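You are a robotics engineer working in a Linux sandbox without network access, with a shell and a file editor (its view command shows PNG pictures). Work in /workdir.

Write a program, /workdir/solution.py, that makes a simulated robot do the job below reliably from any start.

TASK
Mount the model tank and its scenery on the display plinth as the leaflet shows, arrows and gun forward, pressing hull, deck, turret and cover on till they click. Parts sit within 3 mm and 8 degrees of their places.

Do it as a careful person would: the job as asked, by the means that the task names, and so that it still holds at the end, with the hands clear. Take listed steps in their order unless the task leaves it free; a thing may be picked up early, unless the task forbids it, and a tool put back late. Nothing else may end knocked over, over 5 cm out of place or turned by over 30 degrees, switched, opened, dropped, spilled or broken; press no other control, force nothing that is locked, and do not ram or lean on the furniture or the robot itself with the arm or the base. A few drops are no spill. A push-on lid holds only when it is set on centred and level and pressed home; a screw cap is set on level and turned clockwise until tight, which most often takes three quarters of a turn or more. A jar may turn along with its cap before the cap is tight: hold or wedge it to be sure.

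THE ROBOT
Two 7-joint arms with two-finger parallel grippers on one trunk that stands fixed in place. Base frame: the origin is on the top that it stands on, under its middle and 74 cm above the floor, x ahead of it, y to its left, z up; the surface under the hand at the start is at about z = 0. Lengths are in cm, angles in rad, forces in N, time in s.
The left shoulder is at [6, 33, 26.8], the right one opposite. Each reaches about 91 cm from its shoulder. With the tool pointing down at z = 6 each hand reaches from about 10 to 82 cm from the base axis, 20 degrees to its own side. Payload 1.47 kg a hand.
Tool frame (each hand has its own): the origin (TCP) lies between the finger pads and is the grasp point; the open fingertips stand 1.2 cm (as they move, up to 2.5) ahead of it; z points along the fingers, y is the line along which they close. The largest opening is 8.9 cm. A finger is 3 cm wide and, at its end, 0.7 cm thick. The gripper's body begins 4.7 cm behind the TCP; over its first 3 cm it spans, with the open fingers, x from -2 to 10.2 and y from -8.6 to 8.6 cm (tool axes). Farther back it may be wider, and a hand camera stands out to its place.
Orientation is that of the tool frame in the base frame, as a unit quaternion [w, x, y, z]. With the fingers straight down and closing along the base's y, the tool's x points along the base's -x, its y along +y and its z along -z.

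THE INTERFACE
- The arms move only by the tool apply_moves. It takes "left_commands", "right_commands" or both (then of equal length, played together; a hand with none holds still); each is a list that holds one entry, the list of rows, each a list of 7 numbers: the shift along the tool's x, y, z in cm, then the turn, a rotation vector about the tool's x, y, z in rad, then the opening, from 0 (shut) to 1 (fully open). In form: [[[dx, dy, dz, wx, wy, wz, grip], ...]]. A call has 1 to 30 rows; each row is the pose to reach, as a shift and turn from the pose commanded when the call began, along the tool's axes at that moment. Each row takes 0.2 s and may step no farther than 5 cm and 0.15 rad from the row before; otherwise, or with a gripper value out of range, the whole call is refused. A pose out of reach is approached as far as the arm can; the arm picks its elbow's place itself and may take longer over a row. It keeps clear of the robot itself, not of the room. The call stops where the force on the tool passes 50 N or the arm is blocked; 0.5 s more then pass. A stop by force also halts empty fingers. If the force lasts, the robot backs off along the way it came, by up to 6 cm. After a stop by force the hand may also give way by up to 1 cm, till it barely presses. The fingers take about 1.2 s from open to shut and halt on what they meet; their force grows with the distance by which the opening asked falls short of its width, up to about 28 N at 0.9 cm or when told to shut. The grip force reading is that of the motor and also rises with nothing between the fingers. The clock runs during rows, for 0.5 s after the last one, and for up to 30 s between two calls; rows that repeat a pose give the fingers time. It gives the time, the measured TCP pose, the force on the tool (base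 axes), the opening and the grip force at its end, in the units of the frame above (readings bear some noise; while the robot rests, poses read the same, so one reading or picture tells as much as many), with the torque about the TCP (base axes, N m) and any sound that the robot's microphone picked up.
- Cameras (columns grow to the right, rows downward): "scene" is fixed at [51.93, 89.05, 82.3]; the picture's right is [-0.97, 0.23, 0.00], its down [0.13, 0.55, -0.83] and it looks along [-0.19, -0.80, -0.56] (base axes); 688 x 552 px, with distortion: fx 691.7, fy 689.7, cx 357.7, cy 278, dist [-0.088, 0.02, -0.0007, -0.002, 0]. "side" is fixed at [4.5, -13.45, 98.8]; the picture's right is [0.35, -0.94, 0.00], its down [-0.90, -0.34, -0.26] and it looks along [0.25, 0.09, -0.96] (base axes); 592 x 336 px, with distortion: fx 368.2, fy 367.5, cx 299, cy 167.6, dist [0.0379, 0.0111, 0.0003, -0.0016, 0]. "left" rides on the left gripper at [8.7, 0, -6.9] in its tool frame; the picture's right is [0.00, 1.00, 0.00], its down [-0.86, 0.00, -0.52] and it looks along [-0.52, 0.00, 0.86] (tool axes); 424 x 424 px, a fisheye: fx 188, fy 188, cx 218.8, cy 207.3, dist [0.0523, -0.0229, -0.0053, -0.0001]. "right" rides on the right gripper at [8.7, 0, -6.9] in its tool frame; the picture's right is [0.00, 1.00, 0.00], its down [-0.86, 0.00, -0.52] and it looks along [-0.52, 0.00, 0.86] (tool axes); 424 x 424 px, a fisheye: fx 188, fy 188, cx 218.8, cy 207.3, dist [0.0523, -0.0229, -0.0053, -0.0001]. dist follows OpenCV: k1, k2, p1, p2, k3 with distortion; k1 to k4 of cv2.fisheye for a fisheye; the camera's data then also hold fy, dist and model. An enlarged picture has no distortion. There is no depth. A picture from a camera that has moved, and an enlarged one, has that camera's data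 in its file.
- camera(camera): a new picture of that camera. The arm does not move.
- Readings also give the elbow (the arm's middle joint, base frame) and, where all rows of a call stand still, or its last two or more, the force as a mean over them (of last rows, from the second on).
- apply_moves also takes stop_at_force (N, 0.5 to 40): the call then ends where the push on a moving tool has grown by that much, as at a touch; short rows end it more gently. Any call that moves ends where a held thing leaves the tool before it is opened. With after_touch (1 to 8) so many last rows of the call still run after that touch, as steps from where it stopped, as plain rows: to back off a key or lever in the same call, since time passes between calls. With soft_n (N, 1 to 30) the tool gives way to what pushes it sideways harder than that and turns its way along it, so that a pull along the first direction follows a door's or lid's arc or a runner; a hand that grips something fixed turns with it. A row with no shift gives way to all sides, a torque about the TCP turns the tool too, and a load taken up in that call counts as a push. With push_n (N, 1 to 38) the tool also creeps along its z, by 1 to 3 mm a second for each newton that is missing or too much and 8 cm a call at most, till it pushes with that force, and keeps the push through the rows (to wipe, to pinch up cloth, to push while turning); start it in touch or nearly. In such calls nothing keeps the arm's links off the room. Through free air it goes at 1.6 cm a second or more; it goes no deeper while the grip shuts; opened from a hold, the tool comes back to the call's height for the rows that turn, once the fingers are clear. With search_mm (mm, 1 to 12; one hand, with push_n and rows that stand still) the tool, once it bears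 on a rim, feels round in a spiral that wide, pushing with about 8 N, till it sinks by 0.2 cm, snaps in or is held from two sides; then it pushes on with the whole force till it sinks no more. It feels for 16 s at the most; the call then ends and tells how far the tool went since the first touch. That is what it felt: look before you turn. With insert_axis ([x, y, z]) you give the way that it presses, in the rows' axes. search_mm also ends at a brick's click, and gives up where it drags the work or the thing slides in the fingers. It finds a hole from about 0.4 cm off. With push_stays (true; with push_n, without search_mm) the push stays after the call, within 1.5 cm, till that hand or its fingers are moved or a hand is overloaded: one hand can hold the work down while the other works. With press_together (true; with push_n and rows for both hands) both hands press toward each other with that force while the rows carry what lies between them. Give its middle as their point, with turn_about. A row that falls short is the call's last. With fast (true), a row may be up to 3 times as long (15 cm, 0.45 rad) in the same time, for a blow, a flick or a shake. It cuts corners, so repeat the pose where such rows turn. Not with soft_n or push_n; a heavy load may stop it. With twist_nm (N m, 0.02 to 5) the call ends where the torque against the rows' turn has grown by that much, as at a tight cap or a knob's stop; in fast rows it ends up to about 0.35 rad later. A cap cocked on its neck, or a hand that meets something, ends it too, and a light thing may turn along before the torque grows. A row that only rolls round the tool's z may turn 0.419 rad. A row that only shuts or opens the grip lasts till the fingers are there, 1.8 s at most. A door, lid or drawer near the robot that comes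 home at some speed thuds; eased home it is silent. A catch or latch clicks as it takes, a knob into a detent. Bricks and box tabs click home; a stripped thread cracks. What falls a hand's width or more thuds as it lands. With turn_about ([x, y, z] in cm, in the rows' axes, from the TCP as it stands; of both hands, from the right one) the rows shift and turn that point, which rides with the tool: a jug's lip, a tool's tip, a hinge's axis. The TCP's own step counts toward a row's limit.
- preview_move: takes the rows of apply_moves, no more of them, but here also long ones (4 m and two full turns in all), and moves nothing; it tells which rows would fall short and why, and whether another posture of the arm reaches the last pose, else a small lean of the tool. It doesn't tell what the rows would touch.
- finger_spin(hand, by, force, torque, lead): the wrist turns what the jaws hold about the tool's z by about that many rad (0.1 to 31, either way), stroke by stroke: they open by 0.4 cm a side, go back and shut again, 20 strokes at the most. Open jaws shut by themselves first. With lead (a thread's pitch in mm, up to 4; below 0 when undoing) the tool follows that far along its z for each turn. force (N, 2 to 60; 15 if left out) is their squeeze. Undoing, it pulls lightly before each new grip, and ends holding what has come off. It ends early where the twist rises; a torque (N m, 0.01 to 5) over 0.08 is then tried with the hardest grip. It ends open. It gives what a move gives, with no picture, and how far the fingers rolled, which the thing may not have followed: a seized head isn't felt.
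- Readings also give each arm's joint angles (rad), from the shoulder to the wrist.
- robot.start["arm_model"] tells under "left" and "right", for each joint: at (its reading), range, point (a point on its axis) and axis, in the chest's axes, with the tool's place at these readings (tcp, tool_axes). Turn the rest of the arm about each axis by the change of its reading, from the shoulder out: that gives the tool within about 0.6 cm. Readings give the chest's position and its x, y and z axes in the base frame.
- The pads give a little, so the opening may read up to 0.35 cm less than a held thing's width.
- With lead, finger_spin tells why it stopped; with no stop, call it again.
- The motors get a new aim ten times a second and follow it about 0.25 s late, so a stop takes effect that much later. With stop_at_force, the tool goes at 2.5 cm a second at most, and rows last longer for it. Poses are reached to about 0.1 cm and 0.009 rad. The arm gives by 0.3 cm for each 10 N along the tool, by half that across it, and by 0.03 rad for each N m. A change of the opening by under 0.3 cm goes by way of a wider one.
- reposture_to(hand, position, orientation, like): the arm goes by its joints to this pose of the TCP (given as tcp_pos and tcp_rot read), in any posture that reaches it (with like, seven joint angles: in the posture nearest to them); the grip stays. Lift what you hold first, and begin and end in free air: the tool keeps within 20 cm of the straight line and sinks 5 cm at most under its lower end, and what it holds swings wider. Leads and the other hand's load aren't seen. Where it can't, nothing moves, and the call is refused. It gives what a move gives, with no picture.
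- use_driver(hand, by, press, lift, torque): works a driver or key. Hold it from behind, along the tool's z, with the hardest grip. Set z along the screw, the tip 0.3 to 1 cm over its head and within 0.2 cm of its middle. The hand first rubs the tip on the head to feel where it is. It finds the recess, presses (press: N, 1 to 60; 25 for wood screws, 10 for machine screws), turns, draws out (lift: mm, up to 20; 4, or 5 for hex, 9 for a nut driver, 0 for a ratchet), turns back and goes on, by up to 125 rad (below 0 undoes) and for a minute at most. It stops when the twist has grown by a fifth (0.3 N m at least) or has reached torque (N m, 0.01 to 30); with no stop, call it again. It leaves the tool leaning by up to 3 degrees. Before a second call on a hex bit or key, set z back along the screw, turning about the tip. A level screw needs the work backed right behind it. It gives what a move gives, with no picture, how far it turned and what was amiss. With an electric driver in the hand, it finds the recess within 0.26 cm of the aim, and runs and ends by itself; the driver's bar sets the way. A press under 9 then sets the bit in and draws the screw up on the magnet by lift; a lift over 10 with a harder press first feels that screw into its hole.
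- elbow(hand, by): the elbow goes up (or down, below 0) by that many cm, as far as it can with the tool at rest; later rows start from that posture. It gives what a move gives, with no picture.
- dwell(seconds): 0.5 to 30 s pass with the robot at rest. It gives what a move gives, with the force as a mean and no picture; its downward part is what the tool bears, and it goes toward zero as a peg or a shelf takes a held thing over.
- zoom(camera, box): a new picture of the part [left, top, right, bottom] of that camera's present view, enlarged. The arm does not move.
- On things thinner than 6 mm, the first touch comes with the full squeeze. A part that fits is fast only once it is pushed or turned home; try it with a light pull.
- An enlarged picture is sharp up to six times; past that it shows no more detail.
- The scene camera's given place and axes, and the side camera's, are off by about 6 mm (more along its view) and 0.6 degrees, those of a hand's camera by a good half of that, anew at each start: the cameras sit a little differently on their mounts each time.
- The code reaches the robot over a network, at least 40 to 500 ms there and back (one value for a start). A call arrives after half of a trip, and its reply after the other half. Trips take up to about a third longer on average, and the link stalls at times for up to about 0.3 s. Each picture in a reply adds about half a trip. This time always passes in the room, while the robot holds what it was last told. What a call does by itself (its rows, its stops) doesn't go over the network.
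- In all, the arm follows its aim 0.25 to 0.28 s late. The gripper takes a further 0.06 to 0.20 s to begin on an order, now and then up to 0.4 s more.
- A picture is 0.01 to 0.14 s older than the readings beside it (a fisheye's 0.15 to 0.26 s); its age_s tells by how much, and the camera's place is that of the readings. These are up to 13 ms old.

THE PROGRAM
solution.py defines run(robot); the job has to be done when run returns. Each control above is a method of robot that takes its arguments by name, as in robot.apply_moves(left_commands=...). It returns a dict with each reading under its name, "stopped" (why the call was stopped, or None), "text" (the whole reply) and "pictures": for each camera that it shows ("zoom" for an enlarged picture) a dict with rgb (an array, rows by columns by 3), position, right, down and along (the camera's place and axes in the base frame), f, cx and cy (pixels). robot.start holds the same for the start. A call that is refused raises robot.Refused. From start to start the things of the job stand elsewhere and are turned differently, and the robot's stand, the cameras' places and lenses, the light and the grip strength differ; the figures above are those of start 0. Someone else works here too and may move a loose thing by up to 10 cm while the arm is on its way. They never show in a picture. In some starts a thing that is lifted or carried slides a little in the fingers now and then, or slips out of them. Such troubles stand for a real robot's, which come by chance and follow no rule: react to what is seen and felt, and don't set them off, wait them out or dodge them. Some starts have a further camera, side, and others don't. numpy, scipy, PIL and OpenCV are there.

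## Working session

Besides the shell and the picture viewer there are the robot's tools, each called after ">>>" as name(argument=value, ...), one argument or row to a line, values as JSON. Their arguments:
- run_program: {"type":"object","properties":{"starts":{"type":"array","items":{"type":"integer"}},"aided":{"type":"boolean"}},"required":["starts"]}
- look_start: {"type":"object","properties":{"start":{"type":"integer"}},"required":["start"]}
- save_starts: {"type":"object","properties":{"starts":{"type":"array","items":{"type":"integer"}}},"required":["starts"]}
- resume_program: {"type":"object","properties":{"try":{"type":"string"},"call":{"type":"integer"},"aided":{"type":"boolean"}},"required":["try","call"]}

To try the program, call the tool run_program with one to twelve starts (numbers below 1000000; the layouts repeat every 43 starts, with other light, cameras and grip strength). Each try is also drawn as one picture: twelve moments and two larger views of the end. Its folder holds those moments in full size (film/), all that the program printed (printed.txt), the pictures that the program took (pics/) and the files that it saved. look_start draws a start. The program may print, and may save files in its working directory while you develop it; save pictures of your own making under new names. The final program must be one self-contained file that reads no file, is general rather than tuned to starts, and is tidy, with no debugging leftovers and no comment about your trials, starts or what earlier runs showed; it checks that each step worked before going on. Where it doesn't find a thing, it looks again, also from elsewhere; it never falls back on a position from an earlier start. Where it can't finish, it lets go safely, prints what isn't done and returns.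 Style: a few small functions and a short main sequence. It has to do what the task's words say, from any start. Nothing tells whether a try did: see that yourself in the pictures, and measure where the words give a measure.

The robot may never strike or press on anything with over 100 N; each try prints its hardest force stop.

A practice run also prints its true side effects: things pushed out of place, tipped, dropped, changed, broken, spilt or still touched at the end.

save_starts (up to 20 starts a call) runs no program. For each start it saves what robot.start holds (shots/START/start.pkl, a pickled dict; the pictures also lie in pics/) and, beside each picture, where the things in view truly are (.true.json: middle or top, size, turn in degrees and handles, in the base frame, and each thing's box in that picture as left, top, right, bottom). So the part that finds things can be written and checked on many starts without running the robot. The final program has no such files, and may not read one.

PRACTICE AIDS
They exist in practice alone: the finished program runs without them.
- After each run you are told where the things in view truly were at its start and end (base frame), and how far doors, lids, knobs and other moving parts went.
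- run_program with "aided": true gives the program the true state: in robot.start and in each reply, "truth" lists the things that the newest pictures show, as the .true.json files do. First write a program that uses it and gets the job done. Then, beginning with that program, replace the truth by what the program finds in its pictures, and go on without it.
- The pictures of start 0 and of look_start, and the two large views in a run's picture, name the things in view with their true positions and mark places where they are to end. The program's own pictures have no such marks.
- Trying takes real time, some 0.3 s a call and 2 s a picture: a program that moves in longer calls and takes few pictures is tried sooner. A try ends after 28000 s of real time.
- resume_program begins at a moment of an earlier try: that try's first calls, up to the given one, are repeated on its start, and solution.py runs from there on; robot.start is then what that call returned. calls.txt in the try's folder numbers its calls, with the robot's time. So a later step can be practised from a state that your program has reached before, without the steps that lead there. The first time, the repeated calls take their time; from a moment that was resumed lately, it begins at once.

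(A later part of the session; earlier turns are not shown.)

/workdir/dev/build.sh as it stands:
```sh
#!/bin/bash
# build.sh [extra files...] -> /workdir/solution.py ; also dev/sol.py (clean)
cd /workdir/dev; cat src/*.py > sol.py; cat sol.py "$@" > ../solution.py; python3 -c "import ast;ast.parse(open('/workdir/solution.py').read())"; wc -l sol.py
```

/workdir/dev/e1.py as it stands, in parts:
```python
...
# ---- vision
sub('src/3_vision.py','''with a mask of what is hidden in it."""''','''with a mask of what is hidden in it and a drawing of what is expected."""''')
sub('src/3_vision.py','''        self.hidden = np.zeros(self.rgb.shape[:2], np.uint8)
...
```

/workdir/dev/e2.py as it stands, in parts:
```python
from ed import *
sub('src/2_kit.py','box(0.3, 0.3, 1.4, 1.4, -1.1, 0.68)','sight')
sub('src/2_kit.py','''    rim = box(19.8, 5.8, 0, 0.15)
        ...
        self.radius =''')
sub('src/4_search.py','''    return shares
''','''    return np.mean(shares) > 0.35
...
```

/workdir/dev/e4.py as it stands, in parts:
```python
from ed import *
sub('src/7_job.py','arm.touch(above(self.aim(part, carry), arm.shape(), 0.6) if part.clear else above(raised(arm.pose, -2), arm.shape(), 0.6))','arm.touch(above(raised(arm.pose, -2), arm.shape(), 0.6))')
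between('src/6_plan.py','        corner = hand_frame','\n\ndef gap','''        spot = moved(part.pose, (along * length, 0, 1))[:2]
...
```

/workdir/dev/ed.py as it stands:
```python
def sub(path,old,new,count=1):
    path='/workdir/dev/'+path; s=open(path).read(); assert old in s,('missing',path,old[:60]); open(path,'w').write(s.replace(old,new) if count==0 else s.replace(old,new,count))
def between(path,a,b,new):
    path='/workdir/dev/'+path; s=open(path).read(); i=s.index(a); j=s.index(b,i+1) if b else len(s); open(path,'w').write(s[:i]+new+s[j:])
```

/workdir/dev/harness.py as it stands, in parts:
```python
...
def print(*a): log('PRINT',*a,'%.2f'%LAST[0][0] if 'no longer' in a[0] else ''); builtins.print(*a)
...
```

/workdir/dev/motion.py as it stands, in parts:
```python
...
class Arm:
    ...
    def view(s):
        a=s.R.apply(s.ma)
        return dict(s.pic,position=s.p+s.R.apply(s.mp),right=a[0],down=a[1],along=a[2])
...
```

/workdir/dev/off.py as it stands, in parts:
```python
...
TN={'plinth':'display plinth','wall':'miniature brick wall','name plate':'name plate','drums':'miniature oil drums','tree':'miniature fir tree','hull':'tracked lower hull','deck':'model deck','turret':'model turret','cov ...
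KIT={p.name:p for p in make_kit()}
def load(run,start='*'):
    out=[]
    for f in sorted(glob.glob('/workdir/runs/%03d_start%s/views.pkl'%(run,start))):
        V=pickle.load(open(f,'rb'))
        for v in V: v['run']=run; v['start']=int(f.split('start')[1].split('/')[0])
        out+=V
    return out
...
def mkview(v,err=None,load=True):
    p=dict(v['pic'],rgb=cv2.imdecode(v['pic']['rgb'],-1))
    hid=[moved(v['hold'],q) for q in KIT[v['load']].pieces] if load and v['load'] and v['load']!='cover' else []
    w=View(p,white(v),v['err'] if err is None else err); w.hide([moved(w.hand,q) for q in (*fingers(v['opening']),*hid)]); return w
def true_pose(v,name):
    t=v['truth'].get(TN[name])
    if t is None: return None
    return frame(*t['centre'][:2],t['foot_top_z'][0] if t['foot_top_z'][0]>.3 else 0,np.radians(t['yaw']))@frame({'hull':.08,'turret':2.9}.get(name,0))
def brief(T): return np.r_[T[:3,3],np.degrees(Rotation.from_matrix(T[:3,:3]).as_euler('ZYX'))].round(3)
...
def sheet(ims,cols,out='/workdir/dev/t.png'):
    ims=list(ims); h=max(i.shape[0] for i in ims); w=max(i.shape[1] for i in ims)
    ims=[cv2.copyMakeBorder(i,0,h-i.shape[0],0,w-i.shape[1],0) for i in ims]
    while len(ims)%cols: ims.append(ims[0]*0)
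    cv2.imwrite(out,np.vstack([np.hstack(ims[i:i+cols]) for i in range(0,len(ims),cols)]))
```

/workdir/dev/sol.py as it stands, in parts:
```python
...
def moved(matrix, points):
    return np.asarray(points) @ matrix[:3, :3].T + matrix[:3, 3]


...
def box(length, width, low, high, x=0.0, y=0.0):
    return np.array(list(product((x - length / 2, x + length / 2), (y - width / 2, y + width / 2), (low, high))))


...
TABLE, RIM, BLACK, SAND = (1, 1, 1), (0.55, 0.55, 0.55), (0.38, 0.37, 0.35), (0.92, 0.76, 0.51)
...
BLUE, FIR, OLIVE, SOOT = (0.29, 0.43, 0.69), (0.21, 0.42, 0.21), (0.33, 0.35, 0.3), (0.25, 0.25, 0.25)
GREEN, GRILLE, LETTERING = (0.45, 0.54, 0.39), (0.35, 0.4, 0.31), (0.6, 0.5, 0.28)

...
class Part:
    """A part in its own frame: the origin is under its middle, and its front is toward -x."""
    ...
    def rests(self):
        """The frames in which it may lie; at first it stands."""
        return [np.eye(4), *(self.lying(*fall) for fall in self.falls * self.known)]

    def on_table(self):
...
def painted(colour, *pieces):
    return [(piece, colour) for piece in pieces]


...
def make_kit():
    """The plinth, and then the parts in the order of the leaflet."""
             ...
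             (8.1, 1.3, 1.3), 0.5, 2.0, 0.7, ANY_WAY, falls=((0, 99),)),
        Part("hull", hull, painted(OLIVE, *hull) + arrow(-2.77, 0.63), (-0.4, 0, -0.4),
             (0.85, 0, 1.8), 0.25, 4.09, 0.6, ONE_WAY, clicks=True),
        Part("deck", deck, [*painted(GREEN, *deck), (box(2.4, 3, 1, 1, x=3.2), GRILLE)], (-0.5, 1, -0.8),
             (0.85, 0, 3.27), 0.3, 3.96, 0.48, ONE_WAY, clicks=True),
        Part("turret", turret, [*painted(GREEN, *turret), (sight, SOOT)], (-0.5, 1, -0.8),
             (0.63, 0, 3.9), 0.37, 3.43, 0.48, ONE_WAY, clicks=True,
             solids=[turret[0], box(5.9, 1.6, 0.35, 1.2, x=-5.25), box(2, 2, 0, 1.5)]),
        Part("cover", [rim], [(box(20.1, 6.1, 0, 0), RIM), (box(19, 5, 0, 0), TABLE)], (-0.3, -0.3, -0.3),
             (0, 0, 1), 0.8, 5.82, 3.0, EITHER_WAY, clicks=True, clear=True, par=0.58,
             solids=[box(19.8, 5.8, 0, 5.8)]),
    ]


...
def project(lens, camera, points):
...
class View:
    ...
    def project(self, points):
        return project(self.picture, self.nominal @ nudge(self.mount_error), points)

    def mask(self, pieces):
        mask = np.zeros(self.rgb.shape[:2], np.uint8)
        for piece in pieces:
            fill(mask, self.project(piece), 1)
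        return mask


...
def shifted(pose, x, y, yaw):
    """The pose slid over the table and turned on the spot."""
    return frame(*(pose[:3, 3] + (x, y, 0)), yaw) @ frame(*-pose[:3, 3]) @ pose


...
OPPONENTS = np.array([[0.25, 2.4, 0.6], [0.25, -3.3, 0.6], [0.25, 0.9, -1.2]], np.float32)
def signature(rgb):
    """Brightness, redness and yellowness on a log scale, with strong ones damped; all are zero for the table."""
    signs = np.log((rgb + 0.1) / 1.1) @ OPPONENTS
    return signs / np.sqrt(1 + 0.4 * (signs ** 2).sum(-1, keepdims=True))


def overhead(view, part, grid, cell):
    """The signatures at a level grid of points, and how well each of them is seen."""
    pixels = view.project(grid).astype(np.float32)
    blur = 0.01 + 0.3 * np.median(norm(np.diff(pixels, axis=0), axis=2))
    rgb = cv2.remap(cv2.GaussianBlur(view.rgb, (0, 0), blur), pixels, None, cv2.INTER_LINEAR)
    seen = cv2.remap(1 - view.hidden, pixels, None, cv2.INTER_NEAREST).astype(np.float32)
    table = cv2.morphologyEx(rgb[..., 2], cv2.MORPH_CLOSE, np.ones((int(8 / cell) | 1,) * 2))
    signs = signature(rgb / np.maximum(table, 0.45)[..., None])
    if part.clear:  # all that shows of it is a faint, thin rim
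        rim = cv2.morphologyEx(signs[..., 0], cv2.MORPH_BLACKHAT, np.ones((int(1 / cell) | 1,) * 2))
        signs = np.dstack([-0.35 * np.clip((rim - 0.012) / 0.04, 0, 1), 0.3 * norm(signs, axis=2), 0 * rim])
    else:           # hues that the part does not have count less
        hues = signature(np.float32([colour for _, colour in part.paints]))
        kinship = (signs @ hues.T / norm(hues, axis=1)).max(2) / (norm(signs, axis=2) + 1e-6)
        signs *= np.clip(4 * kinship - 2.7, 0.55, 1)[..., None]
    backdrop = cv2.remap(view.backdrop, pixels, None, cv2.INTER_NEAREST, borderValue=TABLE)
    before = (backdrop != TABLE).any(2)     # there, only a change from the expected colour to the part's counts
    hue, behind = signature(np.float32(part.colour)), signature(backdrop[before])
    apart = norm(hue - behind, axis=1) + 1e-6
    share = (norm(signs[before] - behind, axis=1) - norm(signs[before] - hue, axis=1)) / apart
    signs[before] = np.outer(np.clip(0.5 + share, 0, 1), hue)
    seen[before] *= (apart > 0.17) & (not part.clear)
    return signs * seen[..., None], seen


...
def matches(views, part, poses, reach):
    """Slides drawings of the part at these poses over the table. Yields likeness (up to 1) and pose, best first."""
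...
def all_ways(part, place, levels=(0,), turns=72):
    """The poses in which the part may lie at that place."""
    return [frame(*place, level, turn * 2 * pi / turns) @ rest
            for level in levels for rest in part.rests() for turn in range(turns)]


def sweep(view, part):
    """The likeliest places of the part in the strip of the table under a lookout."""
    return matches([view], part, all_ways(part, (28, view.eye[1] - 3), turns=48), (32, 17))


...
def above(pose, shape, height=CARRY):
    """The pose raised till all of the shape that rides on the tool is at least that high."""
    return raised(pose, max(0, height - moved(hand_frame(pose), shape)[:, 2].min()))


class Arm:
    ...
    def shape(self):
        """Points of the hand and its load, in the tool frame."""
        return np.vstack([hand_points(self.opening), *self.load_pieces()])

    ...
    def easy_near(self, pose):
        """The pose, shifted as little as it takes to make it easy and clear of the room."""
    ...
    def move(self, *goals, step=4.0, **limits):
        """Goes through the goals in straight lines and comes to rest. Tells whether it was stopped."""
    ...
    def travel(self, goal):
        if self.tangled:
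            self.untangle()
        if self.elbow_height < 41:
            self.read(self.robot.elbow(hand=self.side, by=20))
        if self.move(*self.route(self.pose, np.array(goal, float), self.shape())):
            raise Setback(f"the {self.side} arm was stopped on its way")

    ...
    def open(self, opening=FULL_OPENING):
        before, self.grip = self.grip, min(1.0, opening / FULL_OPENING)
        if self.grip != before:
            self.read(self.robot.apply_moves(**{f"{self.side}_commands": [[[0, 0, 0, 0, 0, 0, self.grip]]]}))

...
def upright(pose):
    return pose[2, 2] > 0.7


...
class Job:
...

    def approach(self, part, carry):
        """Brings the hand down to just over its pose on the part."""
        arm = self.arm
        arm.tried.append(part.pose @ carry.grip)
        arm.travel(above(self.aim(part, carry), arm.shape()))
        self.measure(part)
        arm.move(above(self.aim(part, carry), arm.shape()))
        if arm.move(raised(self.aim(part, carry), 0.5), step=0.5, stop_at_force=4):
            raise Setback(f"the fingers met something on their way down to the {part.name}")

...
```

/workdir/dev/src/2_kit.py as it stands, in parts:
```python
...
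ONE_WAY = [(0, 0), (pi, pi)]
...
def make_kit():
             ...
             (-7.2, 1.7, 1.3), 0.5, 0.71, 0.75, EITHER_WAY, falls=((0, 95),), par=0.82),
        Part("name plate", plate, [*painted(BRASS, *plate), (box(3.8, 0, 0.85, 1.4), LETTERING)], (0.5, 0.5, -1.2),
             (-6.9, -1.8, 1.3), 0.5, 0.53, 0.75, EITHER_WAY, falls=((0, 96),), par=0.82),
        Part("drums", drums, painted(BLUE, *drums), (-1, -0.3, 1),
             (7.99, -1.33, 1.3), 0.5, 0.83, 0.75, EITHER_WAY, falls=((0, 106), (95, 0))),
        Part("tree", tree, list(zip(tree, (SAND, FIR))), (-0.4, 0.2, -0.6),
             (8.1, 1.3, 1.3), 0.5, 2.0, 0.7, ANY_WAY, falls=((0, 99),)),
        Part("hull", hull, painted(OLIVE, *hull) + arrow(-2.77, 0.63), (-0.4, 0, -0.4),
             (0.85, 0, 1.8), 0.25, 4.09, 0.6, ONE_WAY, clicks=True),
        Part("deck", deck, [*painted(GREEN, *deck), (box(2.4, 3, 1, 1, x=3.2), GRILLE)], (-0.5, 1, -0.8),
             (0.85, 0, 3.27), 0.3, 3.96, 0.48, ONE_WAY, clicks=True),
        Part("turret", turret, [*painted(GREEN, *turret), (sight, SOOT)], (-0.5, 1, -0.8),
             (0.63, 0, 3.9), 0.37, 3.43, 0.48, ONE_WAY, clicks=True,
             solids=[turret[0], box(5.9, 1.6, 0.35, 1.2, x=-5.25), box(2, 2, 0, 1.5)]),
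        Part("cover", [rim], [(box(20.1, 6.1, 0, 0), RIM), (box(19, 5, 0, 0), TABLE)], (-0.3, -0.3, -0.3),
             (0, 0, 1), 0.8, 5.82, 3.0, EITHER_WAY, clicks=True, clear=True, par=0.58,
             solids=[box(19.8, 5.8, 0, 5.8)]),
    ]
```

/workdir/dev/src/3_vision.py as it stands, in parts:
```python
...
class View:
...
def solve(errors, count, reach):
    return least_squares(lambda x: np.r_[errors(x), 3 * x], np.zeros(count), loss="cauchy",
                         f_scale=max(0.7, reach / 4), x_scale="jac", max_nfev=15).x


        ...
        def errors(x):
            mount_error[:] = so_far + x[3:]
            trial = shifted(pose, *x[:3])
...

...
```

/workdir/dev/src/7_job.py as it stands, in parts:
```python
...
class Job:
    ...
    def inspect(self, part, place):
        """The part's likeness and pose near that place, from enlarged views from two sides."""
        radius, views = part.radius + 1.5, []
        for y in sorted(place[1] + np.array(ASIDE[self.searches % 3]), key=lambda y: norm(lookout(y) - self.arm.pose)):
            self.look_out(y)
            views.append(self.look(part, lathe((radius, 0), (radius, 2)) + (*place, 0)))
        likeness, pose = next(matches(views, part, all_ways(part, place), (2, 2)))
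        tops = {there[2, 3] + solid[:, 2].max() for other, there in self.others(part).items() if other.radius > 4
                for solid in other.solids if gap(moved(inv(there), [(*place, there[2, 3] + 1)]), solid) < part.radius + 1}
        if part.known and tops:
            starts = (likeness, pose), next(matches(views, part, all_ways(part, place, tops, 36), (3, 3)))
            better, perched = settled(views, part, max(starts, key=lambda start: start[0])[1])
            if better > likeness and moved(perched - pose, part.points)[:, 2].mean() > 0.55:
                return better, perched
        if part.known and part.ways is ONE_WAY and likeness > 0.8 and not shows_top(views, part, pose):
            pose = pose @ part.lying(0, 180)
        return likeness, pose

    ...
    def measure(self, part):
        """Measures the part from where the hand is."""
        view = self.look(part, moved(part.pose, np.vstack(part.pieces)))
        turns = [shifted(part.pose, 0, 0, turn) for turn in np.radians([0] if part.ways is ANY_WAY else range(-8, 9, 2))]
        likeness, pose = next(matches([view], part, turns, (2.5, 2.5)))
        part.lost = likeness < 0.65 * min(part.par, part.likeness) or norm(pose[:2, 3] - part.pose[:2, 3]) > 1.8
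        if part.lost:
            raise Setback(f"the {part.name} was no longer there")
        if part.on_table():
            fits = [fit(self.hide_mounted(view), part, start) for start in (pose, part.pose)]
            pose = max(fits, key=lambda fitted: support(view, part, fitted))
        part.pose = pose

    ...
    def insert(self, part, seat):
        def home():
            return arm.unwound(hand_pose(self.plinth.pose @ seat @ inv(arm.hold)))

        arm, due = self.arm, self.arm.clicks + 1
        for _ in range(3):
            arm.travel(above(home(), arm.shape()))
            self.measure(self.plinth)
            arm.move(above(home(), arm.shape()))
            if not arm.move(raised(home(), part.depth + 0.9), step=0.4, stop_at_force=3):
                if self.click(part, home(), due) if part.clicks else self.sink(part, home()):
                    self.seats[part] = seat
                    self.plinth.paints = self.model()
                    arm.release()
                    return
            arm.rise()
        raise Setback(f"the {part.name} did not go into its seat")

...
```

```bash
cd /workdir/dev; cat > q5.py <<'E'
from off import *
D=pickle.load(open('cover46.pkl','rb')); ims=[]; seen={}
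for v in D:
    if 'inspect' not in v['stack']: continue
    w=mkview(v); p=true_pose(v,'cover'); px=w.project(p[None,:3,3])[0]
    if (px>60).all() and (px<np.array(w.rgb.shape[:2][::-1])-60).all() and seen.get(v['start'],0)<1:
        seen[v['start']]=1
        s=cv2.GaussianBlur(signature(w.rgb),(0,0),2); s-=np.median(s,axis=(0,1))
        ims.append([cv2.resize(cv2.cvtColor(np.uint8(np.clip(128+s[...,c]*g,0,255)),cv2.COLOR_GRAY2BGR),(250,250)) for c,g in enumerate((400,900,1800))])
sheet([r[c] for c in range(3) for r in ims],len(ims))
E
python3 q5.py
```

```text
(no output)
```

View /workdir/dev/t.png

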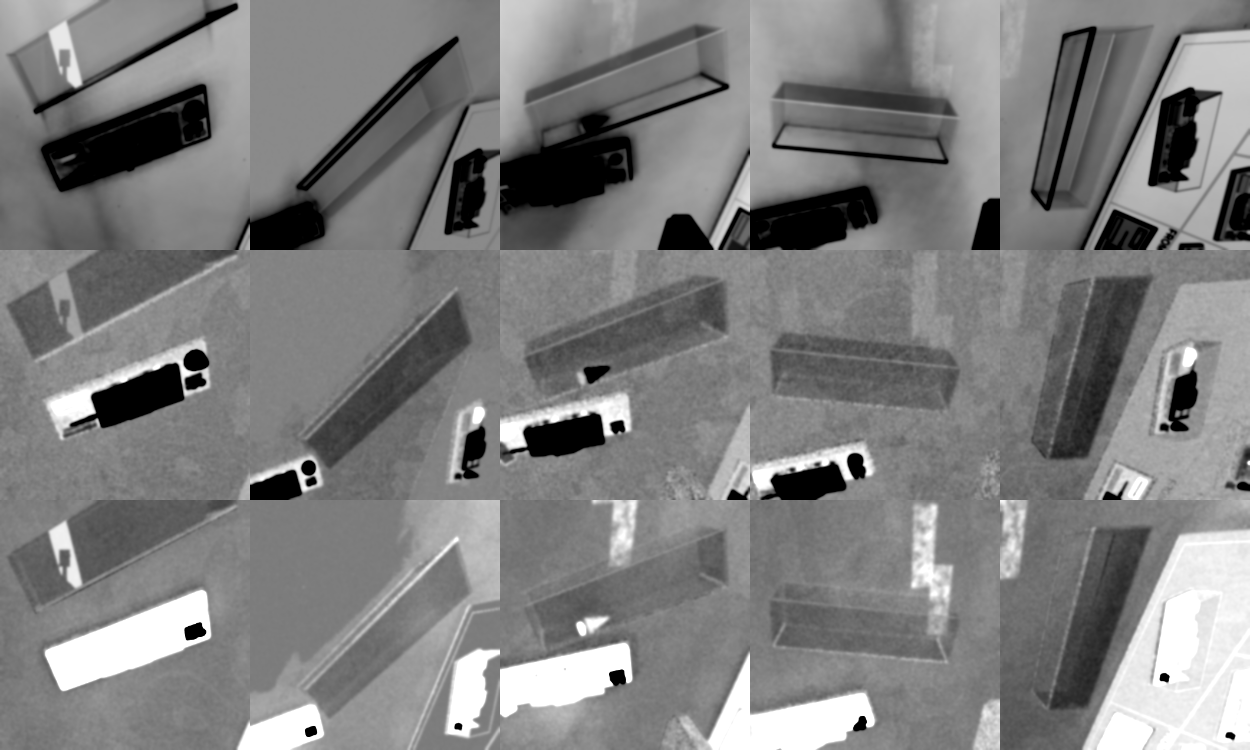

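```bash
cd /workdir/dev; cat > q6.py <<'E'
from off import *
import os
C=KIT['cover']
if not os.path.exists('coverup.pkl'):
    D=[]
    for f in sorted(glob.glob('/workdir/runs/0[34]*/views.pkl')):
        r=int(f.split('/')[-2][:3]); s=int(f.split('start')[1].split('/')[0])
        if r<33 or any(v['start']==s for v in D): continue
        for v in load(r,s):
            t=v['truth'].get(TN['cover'])
            if not t or t['tilt']>2 or t['foot_top_z'][0]>.3 or 'stack' not in v: continue
            st=v['stack']; p=true_pose(v,'cover')
            if v['pic'].get('model')=='fisheye':
                if v['call']<18: v['kind']='sweep'; D.append(v)
            elif 'inspect' in st and v['call']<70:
                w=mkview(v); px=w.project(moved(p,C.pieces[0]))
                if (px>20).all() and (px<404).all() and norm(px.mean(0)-212)<50: v['kind']='inspect'; D.append(v)
            elif v['tag']=='cover' and 'measure' in st and ('pick' in st or 'approach' in st): v['kind']='measure'; D.append(v)
    pickle.dump(D,open('coverup.pkl','wb'))
D=pickle.load(open('coverup.pkl','rb')); out={}
for v in D:
    if v['kind']=='sweep': continue
    w=mkview(v); p=true_pose(v,'cover'); s=cv2.GaussianBlur(signature(w.rgb),(0,0),1.5); m=w.mask([moved(p,C.points)])>0; ok=w.hidden==0
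    out.setdefault(v['kind'],[]).append([np.median(s[~m&ok,1]),np.median(s[m&ok,1])-np.median(s[~m&ok,1]),np.subtract(*np.percentile(s[~m&ok,1],[50,16])),np.percentile(s[ok,1],60)-np.median(s[~m&ok,1])])
for k,o in out.items(): print(k,len(o),'\n',np.percentile(o,[0,5,50,95,100],axis=0).T)
print(len({v['start'] for v in D}),len(D))
E
time python3 q6.py
```

```text
inspect 60 
 [[-0.013 -0.002  0.01   0.03   0.07 ]
 [-0.064 -0.048 -0.037 -0.03  -0.027]
 [ 0.007  0.008  0.01   0.015  0.017]
 [ 0.     0.     0.001  0.001  0.002]]
measure 72 
 [[-0.007 -0.004  0.011  0.023  0.062]
 [-0.053 -0.042 -0.031 -0.022 -0.016]
 [ 0.008  0.008  0.011  0.02   0.136]
 [-0.018 -0.015 -0.006 -0.001  0.003]]
39 321
real	0m10.565s
user	0m8.086s
sys	0m1.077s
```

```bash
cd /workdir/dev; cp sol.py sol_old.py; cp -r src src_046; python3 - <<'E'
from ed import *
from sol import *
print(np.exp(np.array([0,-.14,0])@inv(OPPONENTS))*1.1-.1)
sub('src/2_kit.py',"""GREEN, GRILLE, LETTERING = (0.45, 0.54, 0.39), (0.35, 0.4, 0.31), (0.6, 0.5, 0.28)""","""GREEN, GRILLE, LETTERING, GLASS = (0.45, 0.54, 0.39), (0.35, 0.4, 0.31), (0.6, 0.5, 0.28), (0.973, 1.027, 1)""")
sub('src/2_kit.py',"""    return [
        Part("plinth\"""","""    case = box(19.8, 5.8, 0, 5.8)
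    bars = [bar * (side, side, 1) for bar in (box(20, 0.4, 0, 0.3, y=2.8), box(0.4, 6, 0, 0.3, x=9.8)) for side in (1, -1)]
    return [
        Part("plinth\"""")
sub('src/2_kit.py',"[(box(20.1, 6.1, 0, 0), RIM), (box(19, 5, 0, 0), TABLE)]","[(case, GLASS), *painted(RIM, *bars)]")
sub('src/2_kit.py',"""clear=True, par=0.58,
             solids=[box(19.8, 5.8, 0, 5.8)]),""","""clear=True, falls=((0, 90),), solids=[case], par=0.58),""")
sub('src/4_search.py',"""    if part.clear:  # all that shows of it is a faint, thin rim
        rim = cv2.morphologyEx(signs[..., 0], cv2.MORPH_BLACKHAT, np.ones((int(1 / cell) | 1,) * 2))
        signs = np.dstack([-0.35 * np.clip((rim - 0.012) / 0.04, 0, 1), 0.3 * norm(signs, axis=2), 0 * rim])
""","""    if part.clear:  # all that shows of it is a thin rim and a faint green tinge
        rim = cv2.morphologyEx(signs[..., 0], cv2.MORPH_BLACKHAT, np.ones((int(1 / cell) | 1,) * 2))
        tinge = np.median(signature(view.rgb[view.hidden == 0])[:, 1]) - cv2.medianBlur(signs[..., 1], 5)
        signs = np.dstack([-0.35 * np.clip((rim - 0.012) / 0.04, 0, 1),
                           np.float32(np.interp(tinge, (0.008, 0.028, 0.1, 0.15), (0, -0.14, -0.14, 0))),
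                           0.3 * norm(signs, axis=2)])
""")
E
./build.sh; cat > q7.py <<'E'
from off import *
import sol,sol_old
from multiprocessing import Pool
D=pickle.load(open('coverup.pkl','rb'))
def e(T,p): b=brief(inv(T)@p)[[0,1,3]]; b[2]=(b[2]+90)%180-90; return b
def one(s):
    out=[]
    for M in (sol_old,sol):
        C=M.make_kit()[-1]; V=[v for v in D if v['start']==s]; o={'measure':[],'inspect':[],'sweep':[]}
        best=[0,0,0]
        for v in V:
            T=true_pose(v,'cover')
            if v['kind']=='measure':
                l,p=next(M.matches([mkview(v)],C,[shifted(T,0,0,t) for t in np.radians(range(-8,9,2))],(2.5,2.5))); o['measure'].append([l,*e(T,p)])
            if v['kind']=='sweep':
                for l,p in islice(M.sweep(mkview(v),C),2):
                    d=norm((p-T)[:2,3])
                    if d<3 and l>best[0]: best[0],best[2]=l,d
                    if d>=3: best[1]=max(best[1],l)
        if best[0]: o['sweep'].append([*best,best[0]-best[1]])
        I=[v for v in V if v['kind']=='inspect'][:2]
        if len(I)==2:
            T=true_pose(I[0],'cover'); C.known=True; l,p=next(M.matches([mkview(v,np.zeros(6)) for v in I],C,M.all_ways(C,T[:2,3]+.5),(2,2))); o['inspect'].append([l,*e(T,p)])
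        out.append(o)
    return out
R=Pool(2).map(one,sorted({v['start'] for v in D}))
for k in ('sweep','inspect','measure'):
    for i in (0,1):
        a=np.array([x for r in R for x in r[i][k]]); print(k,i,len(a),*np.percentile(a,[0,10,50,100],axis=0).T.round(2))
E
time python3 q7.py
```

```text
[0.97331155 1.02735207 1.        ]
1205 sol.py
sweep 0 37 [0.55 0.61 0.73 0.83] [0.49 0.53 0.58 0.61] [0.05 0.07 0.21 0.4 ] [-0.04  0.04  0.15  0.27]
sweep 1 37 [0.67 0.71 0.75 0.84] [0.6  0.64 0.67 0.69] [0.05 0.07 0.2  0.4 ] [-0.    0.04  0.08  0.2 ]
inspect 0 25 [0.61 0.64 0.73 0.82] [-0.72 -0.41  0.04  0.57] [-0.59 -0.34 -0.05  0.91] [-3. -2.  0.  3.]
inspect 1 25 [0.73 0.74 0.78 0.86] [-0.71 -0.41  0.03  0.57] [-0.59 -0.34 -0.05  0.91] [-3. -2.  0.  3.]
measure 0 72 [0.44 0.57 0.71 0.88] [-0.29 -0.2   0.    0.29] [-0.2  -0.16  0.    0.2 ] [0. 0. 0. 0.]
measure 1 72 [0.38 0.53 0.66 0.84] [-0.21 -0.16  0.    0.22] [-0.2  -0.18  0.    0.2 ] [0. 0. 0. 0.]
real	2m49.752s
user	5m6.329s
sys	0m2.606s
```

```bash
cd /workdir/dev; cat > q8.py <<'E'
from off import *
import sol,sol_old
from multiprocessing import Pool
D=pickle.load(open('coverup.pkl','rb'))
def one(s):
    out=[]
    for M in (sol_old,sol):
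        C=M.make_kit()[-1]; b=0
        for v in [v for v in D if v['start']==s and v['kind']=='sweep']:
            T=true_pose(v,'cover'); l,p=next(M.sweep(mkview(v),C))
            if norm((p-T)[:2,3])>11: b=max(b,l)
        out.append(b)
    return out
print(np.array(Pool(2).map(one,sorted({v['start'] for v in D})[::3])).T.round(2))
D=pickle.load(open('cover46.pkl','rb')); C=KIT['cover']; C.known=True
def two(s):
    V=[v for v in D if v['start']==s]; o=[]; ims=[]
    for v in [v for v in V if v['pic'].get('model')=='fisheye'][:3]:
        t=v['truth'][TN['cover']]; l,p=next(sweep(mkview(v),C)); o.append('S %.2f %s d%.1f'%(l,'up' if upright(p) else 'side',norm(moved(p,(0,0,2.9))[:2]-t['centre'][:2])))
    I=[v for v in V if 'inspect' in v['stack']]; n=0
    for a,b in zip(I[::2],I[1::2]):
        t=b['truth'][TN['cover']]; W=[mkview(a),mkview(b)]
        if all((abs(w.project(np.array([t['centre']]))-212)<130).all() for w in W) and n<2:
            n+=1; place=np.add(t['centre'][:2],(2,-2))
            for reach in (6,2):
                l,p=next(matches(W,C,all_ways(C,place),(reach,reach))); place=p[:2,3]
                o.append('I %.2f %s %s %d'%(l,'up' if upright(p) else 'side',(moved(p,(0,0,2.9))-t['centre']).round(1),(brief(p)[3]-t['yaw']+90)%180-90))
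    return s,o
for s,o in Pool(2).map(two,[27,28,34,36,38]): print(s,' | '.join(o))
E
time python3 q8.py
```

```text
[[0.58 0.59 0.52 0.58 0.5  0.58 0.61 0.58 0.59 0.58 0.53 0.47 0.53]
 [0.68 0.67 0.67 0.68 0.62 0.68 0.67 0.68 0.68 0.67 0.65 0.63 0.64]]
27 S 0.79 side d31.9 | S 0.69 side d24.4 | S 0.80 side d32.1
28 S 0.85 side d27.5 | S 0.73 side d4.2 | S 0.88 side d25.7 | I 0.65 side [ 0.5  0.1 -0.9] 1 | I 0.72 side [ 0.6 -0.2 -0.9] 1 | I 0.67 up [ 0.4 -0.4 -0.9] 1 | I 0.78 side [ 0.3  0.1 -0.9] 1
34 S 0.83 side d30.2 | S 0.75 side d2.0 | S 0.79 side d47.3 | I 0.71 side [0.1 0.2 0. ] -1 | I 0.71 side [0.3 0.3 0. ] -1 | I 0.68 side [0.1 0.2 0. ] -1 | I 0.68 side [0.3 0.3 0. ] -1
36 S 0.83 side d36.4 | S 0.88 side d40.8 | S 0.72 side d2.5 | I 0.76 side [-0.5  0.1  0. ] 1 | I 0.72 side [-0.2  0.1  0. ] 1 | I 0.78 side [-0.3  0.1  0. ] 1 | I 0.76 side [0.  0.1 0. ] 1
38 S 0.79 side d13.2 | S 0.79 side d24.1 | S 0.53 side d7.2 | I 0.70 side [-0.6  0.3  0. ] -2 | I 0.74 side [0.2 0.1 0. ] -2 | I 0.72 side [-0.6  0.5  0. ] -2 | I 0.74 side [0.2 0.1 0. ] -2
real	1m12.371s
user	2m6.814s
sys	0m0.994s
```

```bash
cd /workdir/dev; python3 - <<'E'
from ed import *
sub('src/2_kit.py',"(0.973, 1.027, 1)","(0.981, 1.019, 1)")
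sub('src/4_search.py',"(0, -0.14, -0.14, 0)","(0, -0.1, -0.1, 0)")
E
./build.sh; cat > q8.py <<'E'
from off import *
from multiprocessing import Pool
D=pickle.load(open('cover46.pkl','rb')); C=KIT['cover']; C.known=True
def centre(W):
    P=[]
    for w in W:
        G=np.stack(np.meshgrid(np.arange(-10,70.),np.arange(-90,60.),1),-1).reshape(-1,3); P.append(G[norm(w.project(G)-212,axis=1).argmin()][:2])
    return np.mean(P,0)
def two(s):
    V=[v for v in D if v['start']==s]; o=[]; ims=[]
    for v in [v for v in V if v['pic'].get('model')=='fisheye'][:4]:
        t=v['truth'][TN['cover']]; o.append('\n S')
        for kn in (0,1):
            C.known=kn
            o.append(' '.join('%.2f%s/%.0f'%(l,'u' if upright(p) else 's',norm(moved(p,(0,0,2.9))[:2]-t['centre'][:2])) for l,p in islice(sweep(mkview(v),C),3))+' |')
    I=[v for v in V if 'inspect' in v['stack']][:20]; o.append('\n I')
    for a,b in zip(I[::2],I[1::2]):
        t=b['truth'][TN['cover']]; W=[mkview(a),mkview(b)]; place=centre(W)
        l,p=next(matches(W,C,all_ways(C,place),(5,5)))
        o.append('%.2f%s/%.0f'%(l,'u' if upright(p) else 's',norm(moved(p,(0,0,2.9))[:2]-t['centre'][:2])))
    return s,o
for s,o in Pool(2).map(two,[27,28,34,36,38]): print(s,' '.join(o))
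E
time python3 q8.py
```

```text
1205 sol.py
27 
 S 0.51u/42 0.51u/33 0.47u/30 | 0.79s/32 0.74s/24 0.67s/46 | 
 S 0.51u/36 0.48u/7 0.45u/25 | 0.73s/24 0.59s/21 0.56s/23 | 
 S 0.52u/35 0.50u/1 0.48u/33 | 0.79s/32 0.71s/24 0.66s/21 | 
 S 0.48u/35 0.46u/3 0.40u/12 | 0.64s/21 0.56s/5 0.48s/18 | 
 I 0.28s/5 0.49s/29 0.47s/19 0.46s/20 0.52s/28 0.42s/17 0.25s/17 0.47s/18 0.51s/26 0.41s/16
28 
 S 0.59u/5 0.59u/29 0.53u/18 | 0.87s/28 0.84s/16 0.68s/4 | 
 S 0.51u/5 0.40u/9 0.38u/20 | 0.71s/12 0.62s/6 0.54s/12 | 
 S 0.57u/26 0.55u/46 0.53u/44 | 0.88s/26 0.74s/46 0.68s/44 | 
 S 0.57u/49 0.56u/66 0.56u/45 | 0.73s/65 0.71s/48 0.69s/44 | 
 I 0.54s/22 0.70s/0 0.54s/15 0.54s/7 0.58s/2 0.23s/14 0.50s/23 0.46s/47 0.34s/45 0.32s/45
34 
 S 0.56u/33 0.56u/23 0.42u/35 | 0.82s/22 0.81s/31 0.61s/39 | 
 S 0.52u/5 0.50u/23 0.42u/17 | 0.75s/23 0.69s/2 0.63s/17 | 
 S 0.57u/47 0.54u/32 0.47u/43 | 0.77s/47 0.64s/29 0.60s/41 | 
 S 0.46u/0 0.37u/12 0.36u/45 | 0.49s/7 0.47s/5 0.47s/49 | 
 I 0.40s/18 0.52s/27 0.29s/11 0.54s/21 0.46s/2 0.47s/13 0.40s/29 0.52s/50 0.44s/14 0.39s/53
36 
 S 0.59u/38 0.53u/30 0.51u/1 | 0.84s/37 0.83s/29 0.64s/2 | 
 S 0.59u/36 0.58u/59 0.44u/50 | 0.87s/41 0.85s/32 0.77s/59 | 
 S 0.57u/3 0.40u/13 0.37u/13 | 0.68s/4 0.56s/10 0.55s/26 | 
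 S 0.59u/58 0.53u/77 0.48u/67 | 0.75s/58 0.71s/76 0.67s/50 | 
 I 0.53s/36 0.31s/15 0.51s/25 0.51s/29 0.50s/36 0.53s/59 0.70s/0 0.46s/22 0.56s/7 0.54s/60
38 
 S 0.57u/3 0.53u/16 0.43u/18 | 0.77s/13 0.72s/7 0.57s/30 | 
 S 0.55u/12 0.52u/27 0.46u/49 | 0.77s/24 0.73s/13 0.66s/40 | 
 S 0.40u/7 0.32u/63 0.31u/49 | 0.51s/9 0.45s/63 0.40s/9 | 
 S 0.57u/39 0.54u/50 0.52u/58 | 0.74s/38 0.66s/55 0.64s/44 | 
 I 0.46s/2 0.48s/16 0.20u/19 0.45s/4 0.48s/23 0.50s/47 0.42s/4 0.45s/4 0.42s/44 0.36s/50
real	1m23.305s
user	2m19.441s
sys	0m0.208s
```

```bash
cd /workdir/dev; cat > q9.py <<'E'
from off import *
D=pickle.load(open('cover46.pkl','rb')); C=KIT['cover']; C.known=True; ims=[]; raw=[]
for s,i in ((27,2),(28,0),(36,0),(38,0)):
    v=[v for v in D if v['start']==s and v['pic'].get('model')=='fisheye'][i]; w=mkview(v)
    G=np.array([28,w.eye[1]-3,0])+np.stack(np.meshgrid(np.arange(-44,44,.25),np.arange(-29,29,.25),0),-1)[:,:,0]
    sg,seen=overhead(w,C,G,.25); im=np.uint8(np.clip(abs(sg)*[700,1500,900],0,255))
    for l,p in islice(sweep(w,C),3):
        q=tuple(int(x) for x in (p[:2,3]-G[0,0,:2])*4); cv2.circle(im,q,4,(255,255,255),-1); cv2.putText(im,'%.2f'%l,q,0,.5,(255,255,255))
    ims.append(im); raw.append(np.uint8(np.clip(cv2.remap(w.rgb,w.project(G).astype(np.float32),None,1)[...,::-1]*170,0,255)))
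sheet(raw+ims,4)
E
python3 q9.py
```

```text
(no output)
```

View /workdir/dev/t.png

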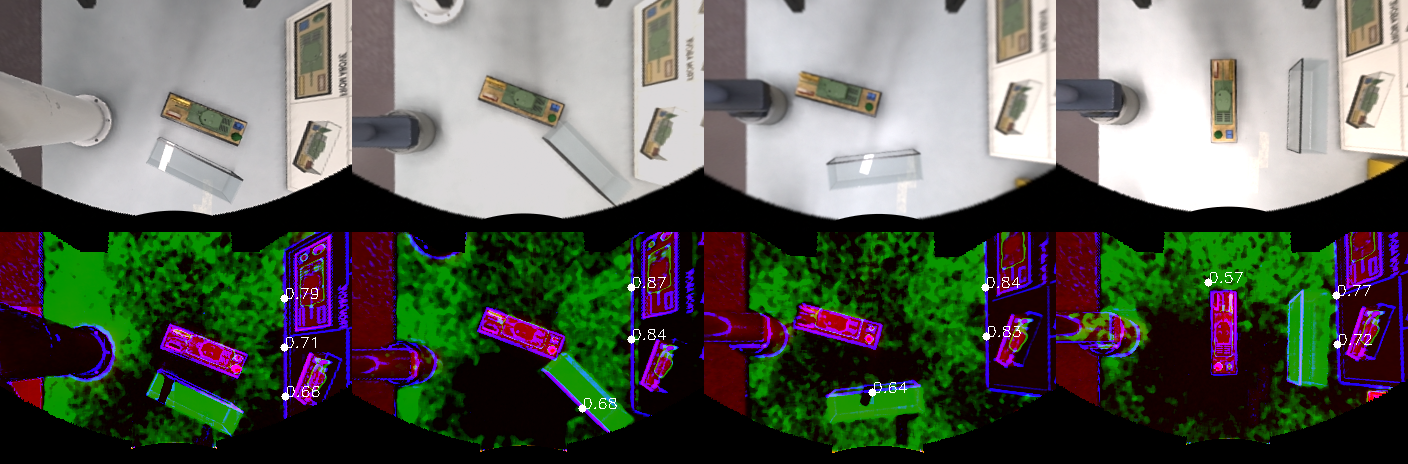

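```bash
cd /workdir/dev; python3 - <<'E'
from ed import *
sub('src/2_kit.py',"(0.981, 1.019, 1)","(0.966, 1.035, 1)")
sub('src/4_search.py',"(0.008, 0.028, 0.1, 0.15), (0, -0.1, -0.1, 0)","(0.01, 0.03, 0.1, 0.15), (0, -0.18, -0.18, 0)")
sub('src/4_search.py',"np.median(signature(view.rgb[view.hidden == 0])[:, 1])","np.median(np.r_[0, signs[seen > 0, 1]])")
E
./build.sh; time python3 q8.py; sed -i 's/for M in (sol_old,sol)/for M in (sol,)/; s/for i in (0,1):/for i in (0,):/; s/if d>=3/if d>=11/' q7.py; python3 q7.py
```

```text
1205 sol.py
27 
 S 0.64u/41 0.53u/37 0.45u/27 | 0.79s/41 0.63s/36 0.52s/5 | 
 S 0.61u/0 0.49u/35 0.47u/15 | 0.68s/0 0.52s/25 0.51s/15 | 
 S 0.62u/39 0.57u/1 0.44u/23 | 0.73s/42 0.71s/2 0.63s/31 | 
 S 0.64u/0 0.49u/35 0.49u/14 | 0.69s/3 0.56s/12 0.49u/35 | 
 I 0.41s/5 0.32s/29 0.38s/21 0.34s/23 0.32s/29 0.36s/17 0.25s/5 0.39s/18 0.33s/26 0.33s/16
28 
 S 0.73u/3 0.43u/29 0.43u/41 | 0.80s/3 0.62s/28 0.56s/17 | 
 S 0.63u/4 0.52u/16 0.42u/14 | 0.76s/4 0.60s/17 0.48s/15 | 
 S 0.53u/39 0.50u/23 0.48u/46 | 0.72s/24 0.63s/43 0.59s/46 | 
 S 0.69u/48 0.68u/71 0.68u/45 | 0.79s/42 0.75s/44 0.74s/71 | 
 I 0.36s/23 0.80s/0 0.39s/8 0.51s/7 0.70s/2 0.32s/14 0.33s/23 0.51s/47 0.36s/45 0.31s/45
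34 
 S 0.43u/39 0.43u/32 0.37u/23 | 0.59s/30 0.56s/40 0.52s/21 | 
 S 0.66u/2 0.41u/15 0.40u/12 | 0.81s/2 0.55s/15 0.53s/23 | 
 S 0.67u/47 0.61u/28 0.56u/45 | 0.79s/47 0.69s/31 0.64s/48 | 
 S 0.65u/0 0.45u/12 0.38u/45 | 0.67s/1 0.52s/11 0.48s/52 | 
 I 0.33s/19 0.34s/30 0.28s/11 0.35s/21 0.54s/2 0.45s/14 0.33s/29 0.54s/50 0.47s/14 0.47s/53
36 
 S 0.60u/2 0.49u/38 0.44u/12 | 0.77s/2 0.65s/37 0.56s/29 | 
 S 0.59u/60 0.54u/43 0.48u/34 | 0.75s/41 0.69s/59 0.66s/32 | 
 S 0.65u/3 0.45u/12 0.42u/13 | 0.76s/3 0.54s/12 0.54s/13 | 
 S 0.71u/58 0.61u/53 0.57u/43 | 0.81s/58 0.74s/48 0.65s/43 | 
 I 0.36s/36 0.26s/15 0.40s/25 0.38s/33 0.35s/38 0.59s/59 0.79s/0 0.34s/22 0.63s/7 0.59s/60
38 
 S 0.68u/3 0.58u/13 0.50u/13 | 0.77s/3 0.74s/14 0.59s/12 | 
 S 0.63u/39 0.58u/26 0.53u/12 | 0.75s/29 0.69s/17 0.66s/40 | 
 S 0.50u/7 0.37u/63 0.35u/22 | 0.56s/7 0.43s/63 0.39s/23 | 
 S 0.68u/39 0.64u/58 0.61u/44 | 0.79s/38 0.73s/55 0.71s/34 | 
 I 0.58s/2 0.51s/8 0.18u/19 0.58s/2 0.41s/16 0.57s/47 0.50s/4 0.58s/4 0.47s/44 0.42s/52
sweep 0 37 [0.7  0.72 0.76 0.85] [0.54 0.64 0.68 0.72] [0.05 0.07 0.16 0.4 ] [0.   0.04 0.09 0.23]
inspect 0 25 [0.74 0.76 0.79 0.88] [-0.71 -0.41  0.04  0.57] [-0.59 -0.34 -0.05  0.91] [-3. -2.  0.  3.]
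measure 0 72 [0.39 0.52 0.61 0.84] [-0.21 -0.16  0.    0.22] [-0.2  -0.18  0.    0.2 ] [0. 0. 0. 0.]
real	1m17.387s
user	2m7.232s
sys	0m0.144s
```

```bash
cd /workdir/dev; python3 - <<'E'
from ed import *
sub('src/4_search.py',"(0.01, 0.03, 0.1, 0.15)","(0.013, 0.032, 0.1, 0.15)")
sub('src/4_search.py',"np.median(np.r_[0, signs[seen > 0, 1]])","np.percentile(np.r_[0, signs[seen > 0, 1]], 65)")
E
./build.sh; python3 q8.py | grep " I "; python3 q7.py
```

```text
1205 sol.py
 I 0.42s/5 0.61s/29 0.70s/17 0.70s/18 0.54s/29 0.67s/17 0.26s/5 0.70s/17 0.69s/26 0.52s/16
 I 0.51s/20 0.80s/0 0.57s/15 0.59s/7 0.70s/2 0.33s/14 0.47s/23 0.67s/47 0.70s/41 0.71s/41
 I 0.56s/14 0.60s/27 0.28s/11 0.75s/17 0.55s/2 0.65s/13 0.52s/27 0.65s/50 0.50s/12 0.54s/53
 I 0.64s/33 0.26s/15 0.65s/25 0.73s/26 0.58s/36 0.69s/56 0.80s/0 0.44s/22 0.63s/7 0.70s/56
 I 0.61s/2 0.63s/15 0.18u/19 0.62s/4 0.59s/25 0.68s/46 0.51s/4 0.59s/4 0.08s/51 0.53s/51
sweep 0 37 [0.7  0.72 0.76 0.85] [0.66 0.68 0.69 0.72] [0.05 0.07 0.16 0.4 ] [0.01 0.03 0.08 0.16]
inspect 0 25 [0.76 0.77 0.8  0.88] [-0.71 -0.41  0.04  0.57] [-0.59 -0.34 -0.05  0.7 ] [-3. -2.  0.  3.]
measure 0 72 [0.47 0.59 0.7  0.86] [-0.21 -0.16  0.    0.22] [-0.2  -0.18  0.    0.2 ] [0. 0. 0. 0.]
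```

```bash
cd /workdir/dev; python3 - <<'E'
from ed import *
sub('src/4_search.py',"(0.013, 0.032, 0.1, 0.15)","(0.01, 0.03, 0.1, 0.15)")
sub('src/4_search.py',"np.percentile(np.r_[0, signs[seen > 0, 1]], 65)","np.median(np.r_[0, signs[seen > 0, 1]])")
sub('src/2_kit.py',"par=0.58","par=0.68")
sub('src/2_kit.py',"""             (0.85, 0, 1.8), 0.25, 4.09, 0.6, ONE_WAY, clicks=True),""","""             (0.85, 0, 1.8), 0.25, 4.09, 0.6, ONE_WAY, clicks=True, falls=((0, 90),)),""")
sub('src/2_kit.py',"""3.43, 0.48, ONE_WAY, clicks=True,
""","""3.43, 0.48, ONE_WAY, clicks=True, falls=((0, 95),),
""")
sub('src/7_job.py',"likeness < 0.65 * min(part.par, part.likeness)","likeness < min(part.par, part.likeness) - 0.3")
sub('src/7_job.py',"part.ways is ONE_WAY and likeness > 0.8 and","part.ways is ONE_WAY and upright(pose) and likeness > 0.8 and")
sub('src/3_vision.py',"""    return least_squares(lambda x: np.r_[errors(x), 3 * x], np.zeros(count), loss="cauchy",
                         f_scale=max(0.7, reach / 4), x_scale="jac", max_nfev=15).x
""","""    \"\"\"The small amounts that do away with most of the errors; those that are far out count little.\"\"\"
    def softened(amounts):
        sizes = errors(amounts) / scale
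        return np.r_[scale * np.sign(sizes) * np.sqrt(np.log1p(sizes ** 2)), 10 * amounts]

    scale = max(0.7, reach / 4)
    return least_squares(softened, np.zeros(count), x_scale="jac", max_nfev=15).x
""")
sub('src/7_job.py',"""            arm.travel(above(home(), arm.shape()))
            self.measure(self.plinth)
            arm.move(above(home(), arm.shape()))
""","""            sight = above(np.r_[home()[:4], np.clip(home()[4], -0.25, 0.45)], arm.shape())
            arm.travel(sight if sight[4] == home()[4] else arm.easy_near(sight))
            self.measure(self.plinth)
            arm.move(above(home(), arm.shape()))
""")
E
sed -n '/^def drags/,/^def gap/p' src/6_plan.py; grep -h "touch" ../runs/04[56]*/log.txt | head -0; python3 ck.py 46 | cut -c1-260 | head -12
```

```text
def drags(part, goals):
    """The ways to drag the part to one of these (cost, frame) pairs, with a corner of the shut fingers on its top."""
    top, length = moved(part.pose, part.points)[:, 2].max(), np.ptp(part.solids[0][:, 0])
    for along, yaw, tilt in product((0, -0.33, 0.33), np.arange(8) * pi / 4, np.radians([12, -22, 42])):
        spot = moved(part.pose, (along * length, 0, 1))[:2]
        grip = inv(part.pose) @ hand_frame((*spot, top, yaw, tilt)) @ frame(1.5 * np.sign(tilt), 0, -fingertip(0))
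        for cost, goal in goals:
            leading = along * part.pose[:3, 0] @ (goal - part.pose)[:3, 3]
            yield Carry(grip, 0, goal, cost + 2 * abs(tilt) + 7 * abs(along) - leading)


def gap(points, solid):
046_start27 | wall: ^ t.50 t.43 w.00 t.01 | plate: ^ t.48 t.34 w-.04 t-.04 | drums: ^ t.49 t.38 w-.01 t-.02 | tree: ^ t.46 t.39 w-.04 t-.04 | hull: ^ g4.8 t-.04! | deck: ^ t.32 ^ g4.4 t.01! | urret: ^ ^ g5.6 t.01! | cover: ^ t.02
046_start28 | wall: ^ t.45 t.39 w-.08 t-.06 | plate: ^ t.67 t.61 w.14 t.14 | drums: ^ t.50 t.46 w-.03 t-.03 | tree: ^ t.53 t.00 | hull: t.62 ^ g5.4 t-.05! | deck: ^ g4.8 t-.04! | urret: ^ t.86 t.04 t.15 ^ g3.4 t-.01! | cover: ^ ^ ^ ^ ^ ^ ^ ^ ^ ^ ^
046_start32 | wall: ^ t.49 t.44 w.01 t.01 | plate: ^ t.52 t.46 w-.00 t.01 | drums: ^ t.54 t.55 w.05 t.03 | tree: ^ t.52 t.04 | hull: ^ g3.8 t.56! | deck: ^ t.36 t.13 t-.00 ^ ^ g6.4 t-.01! | urret: ^ g4.0 t-.03! | cover: ^ ^ ^ g6.5 t.74 w.25 t.13 w.04 t.03 t.22
046_start33 | wall: ^ t.43 t.38 w-.01 t-.08 | plate: ^ t.48 t.44 w-.04 t-.04 | drums: ^ t.88 t.49 | tree: t-.03 ^ ^ | drums: t.06 ^ t.56 t.44 w.05 t.05 | tree: ^ t.47 t.37 w-.07 t-.07 | hull: ^ g3.8 t-.05! | deck: ^ t.13 ^ g3.7 t.02! | urret: ^ g4.5 t-.04! | c
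046_start34 | wall: ^ t.47 t.45 w.23 t-.05 | plate: ^ t.49 t.51 w.28 t.00 | drums: ^ ^ t.48 t.48 w.24 t-.01 | tree: ^ t-.00 t.15 ^ t.43 t.42 w-.05 t-.05 | hull: ^ g4.3 t.11 w-.18! | deck: ^ g5.9 t-.01! | urret: ^ ^ ^ t.81 ^ g4.8 t-.02! | cover: ^ ^ | tree: ^ ^
046_start36 | wall: ^ t.52 t.49 w.03 t.03 | plate: ^ t.49 t.50 w.40 t.37 w-.00 t-.00 | drums: ^ t.42 t.35 w-.08 t-.07 | tree: ^ t.47 t.44 w-.04 t-.04 | hull: ^ t-.06 ^ t.01 ^ ^ ^ t.64 ^ t.59 ^ ^ g2.5 t.11 w.07 t-.09! | deck: ^ ^ g2.5 t-.01! | urret: ^ ^ g3.3 t
046_start37 | wall: ^ t.49 t.44 w-.02 t-.01 | plate: ^ t.46 t.40 w-.05 t-.05 | drums: ^ ^ t.50 t.50 w-.01 t-.01 | tree: ^ t.45 t-.04 | hull: ^ g6.4 t-.04! | deck: ^ t.00 t.29 ^ g6.1 t-.02! | urret: ^ g4.1 t-.01! | cover: ^ ^ g6.5 t-.03!
046_start38 | wall: ^ t.90 t.85 w.73 t.36 | plate: ^ t.74 t.65 w.25 t.24 | drums: ^ t.20 t-.20 | tree: ^ t.42 t.36 w-.10 t-.08 | hull: ^ g6.4 t-.07! | deck: ^ g6.5 t-.00! | urret: ^ t-.00 t.11 ^ g6.4 t.01! | cover: ^ ^ ^ ^ ^
046_start39 | wall: ^ t.51 t.48 w.02 t.02 | plate: ^ t.64 t.52 w.13 t.13 | drums: ^ t.56 t.44 w.02 t.02 | tree: ^ t.45 t.47 w-.04 t-.04 | hull: ^ g6.2 t.07 w-.14! | deck: ^ ^ g4.1 t-.01! | urret: ^ g4.3 t-.04! | cover: ^ ^ g6.8 t-.01!
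046_start40 | wall: ^ t.48 t.29 w-.03 t-.03 | plate: ^ t.54 t.38 w.02 t.03 | drums: ^ t.48 t-.01 | tree: ^ t.50 t.01 | hull: ^ t.89 ^ g3.5 t-.04! | deck: ^ g4.7 t-.03! | urret: ^ g3.6 t-.04! | cover: ^ ^ g5.9 t.37 w.10 t-.03!
046_start41 | wall: ^ t1.27 t1.25 w.76 t.76 | plate: ^ t.52 t.48 w-.01 t-.03 | drums: ^ t.42 t.37 w.31 t.29 w.31 t.31 ^ t.38 t.33 w-.11 t-.15 | tree: ^ t.50 t.53 w.01 t.01 | hull: ^ t-.03 t.02 ^ g3.9 t-.07! | deck: ^ g6.3 t-.03! | urret: ^ g4.3 t-.06! | cover:
```

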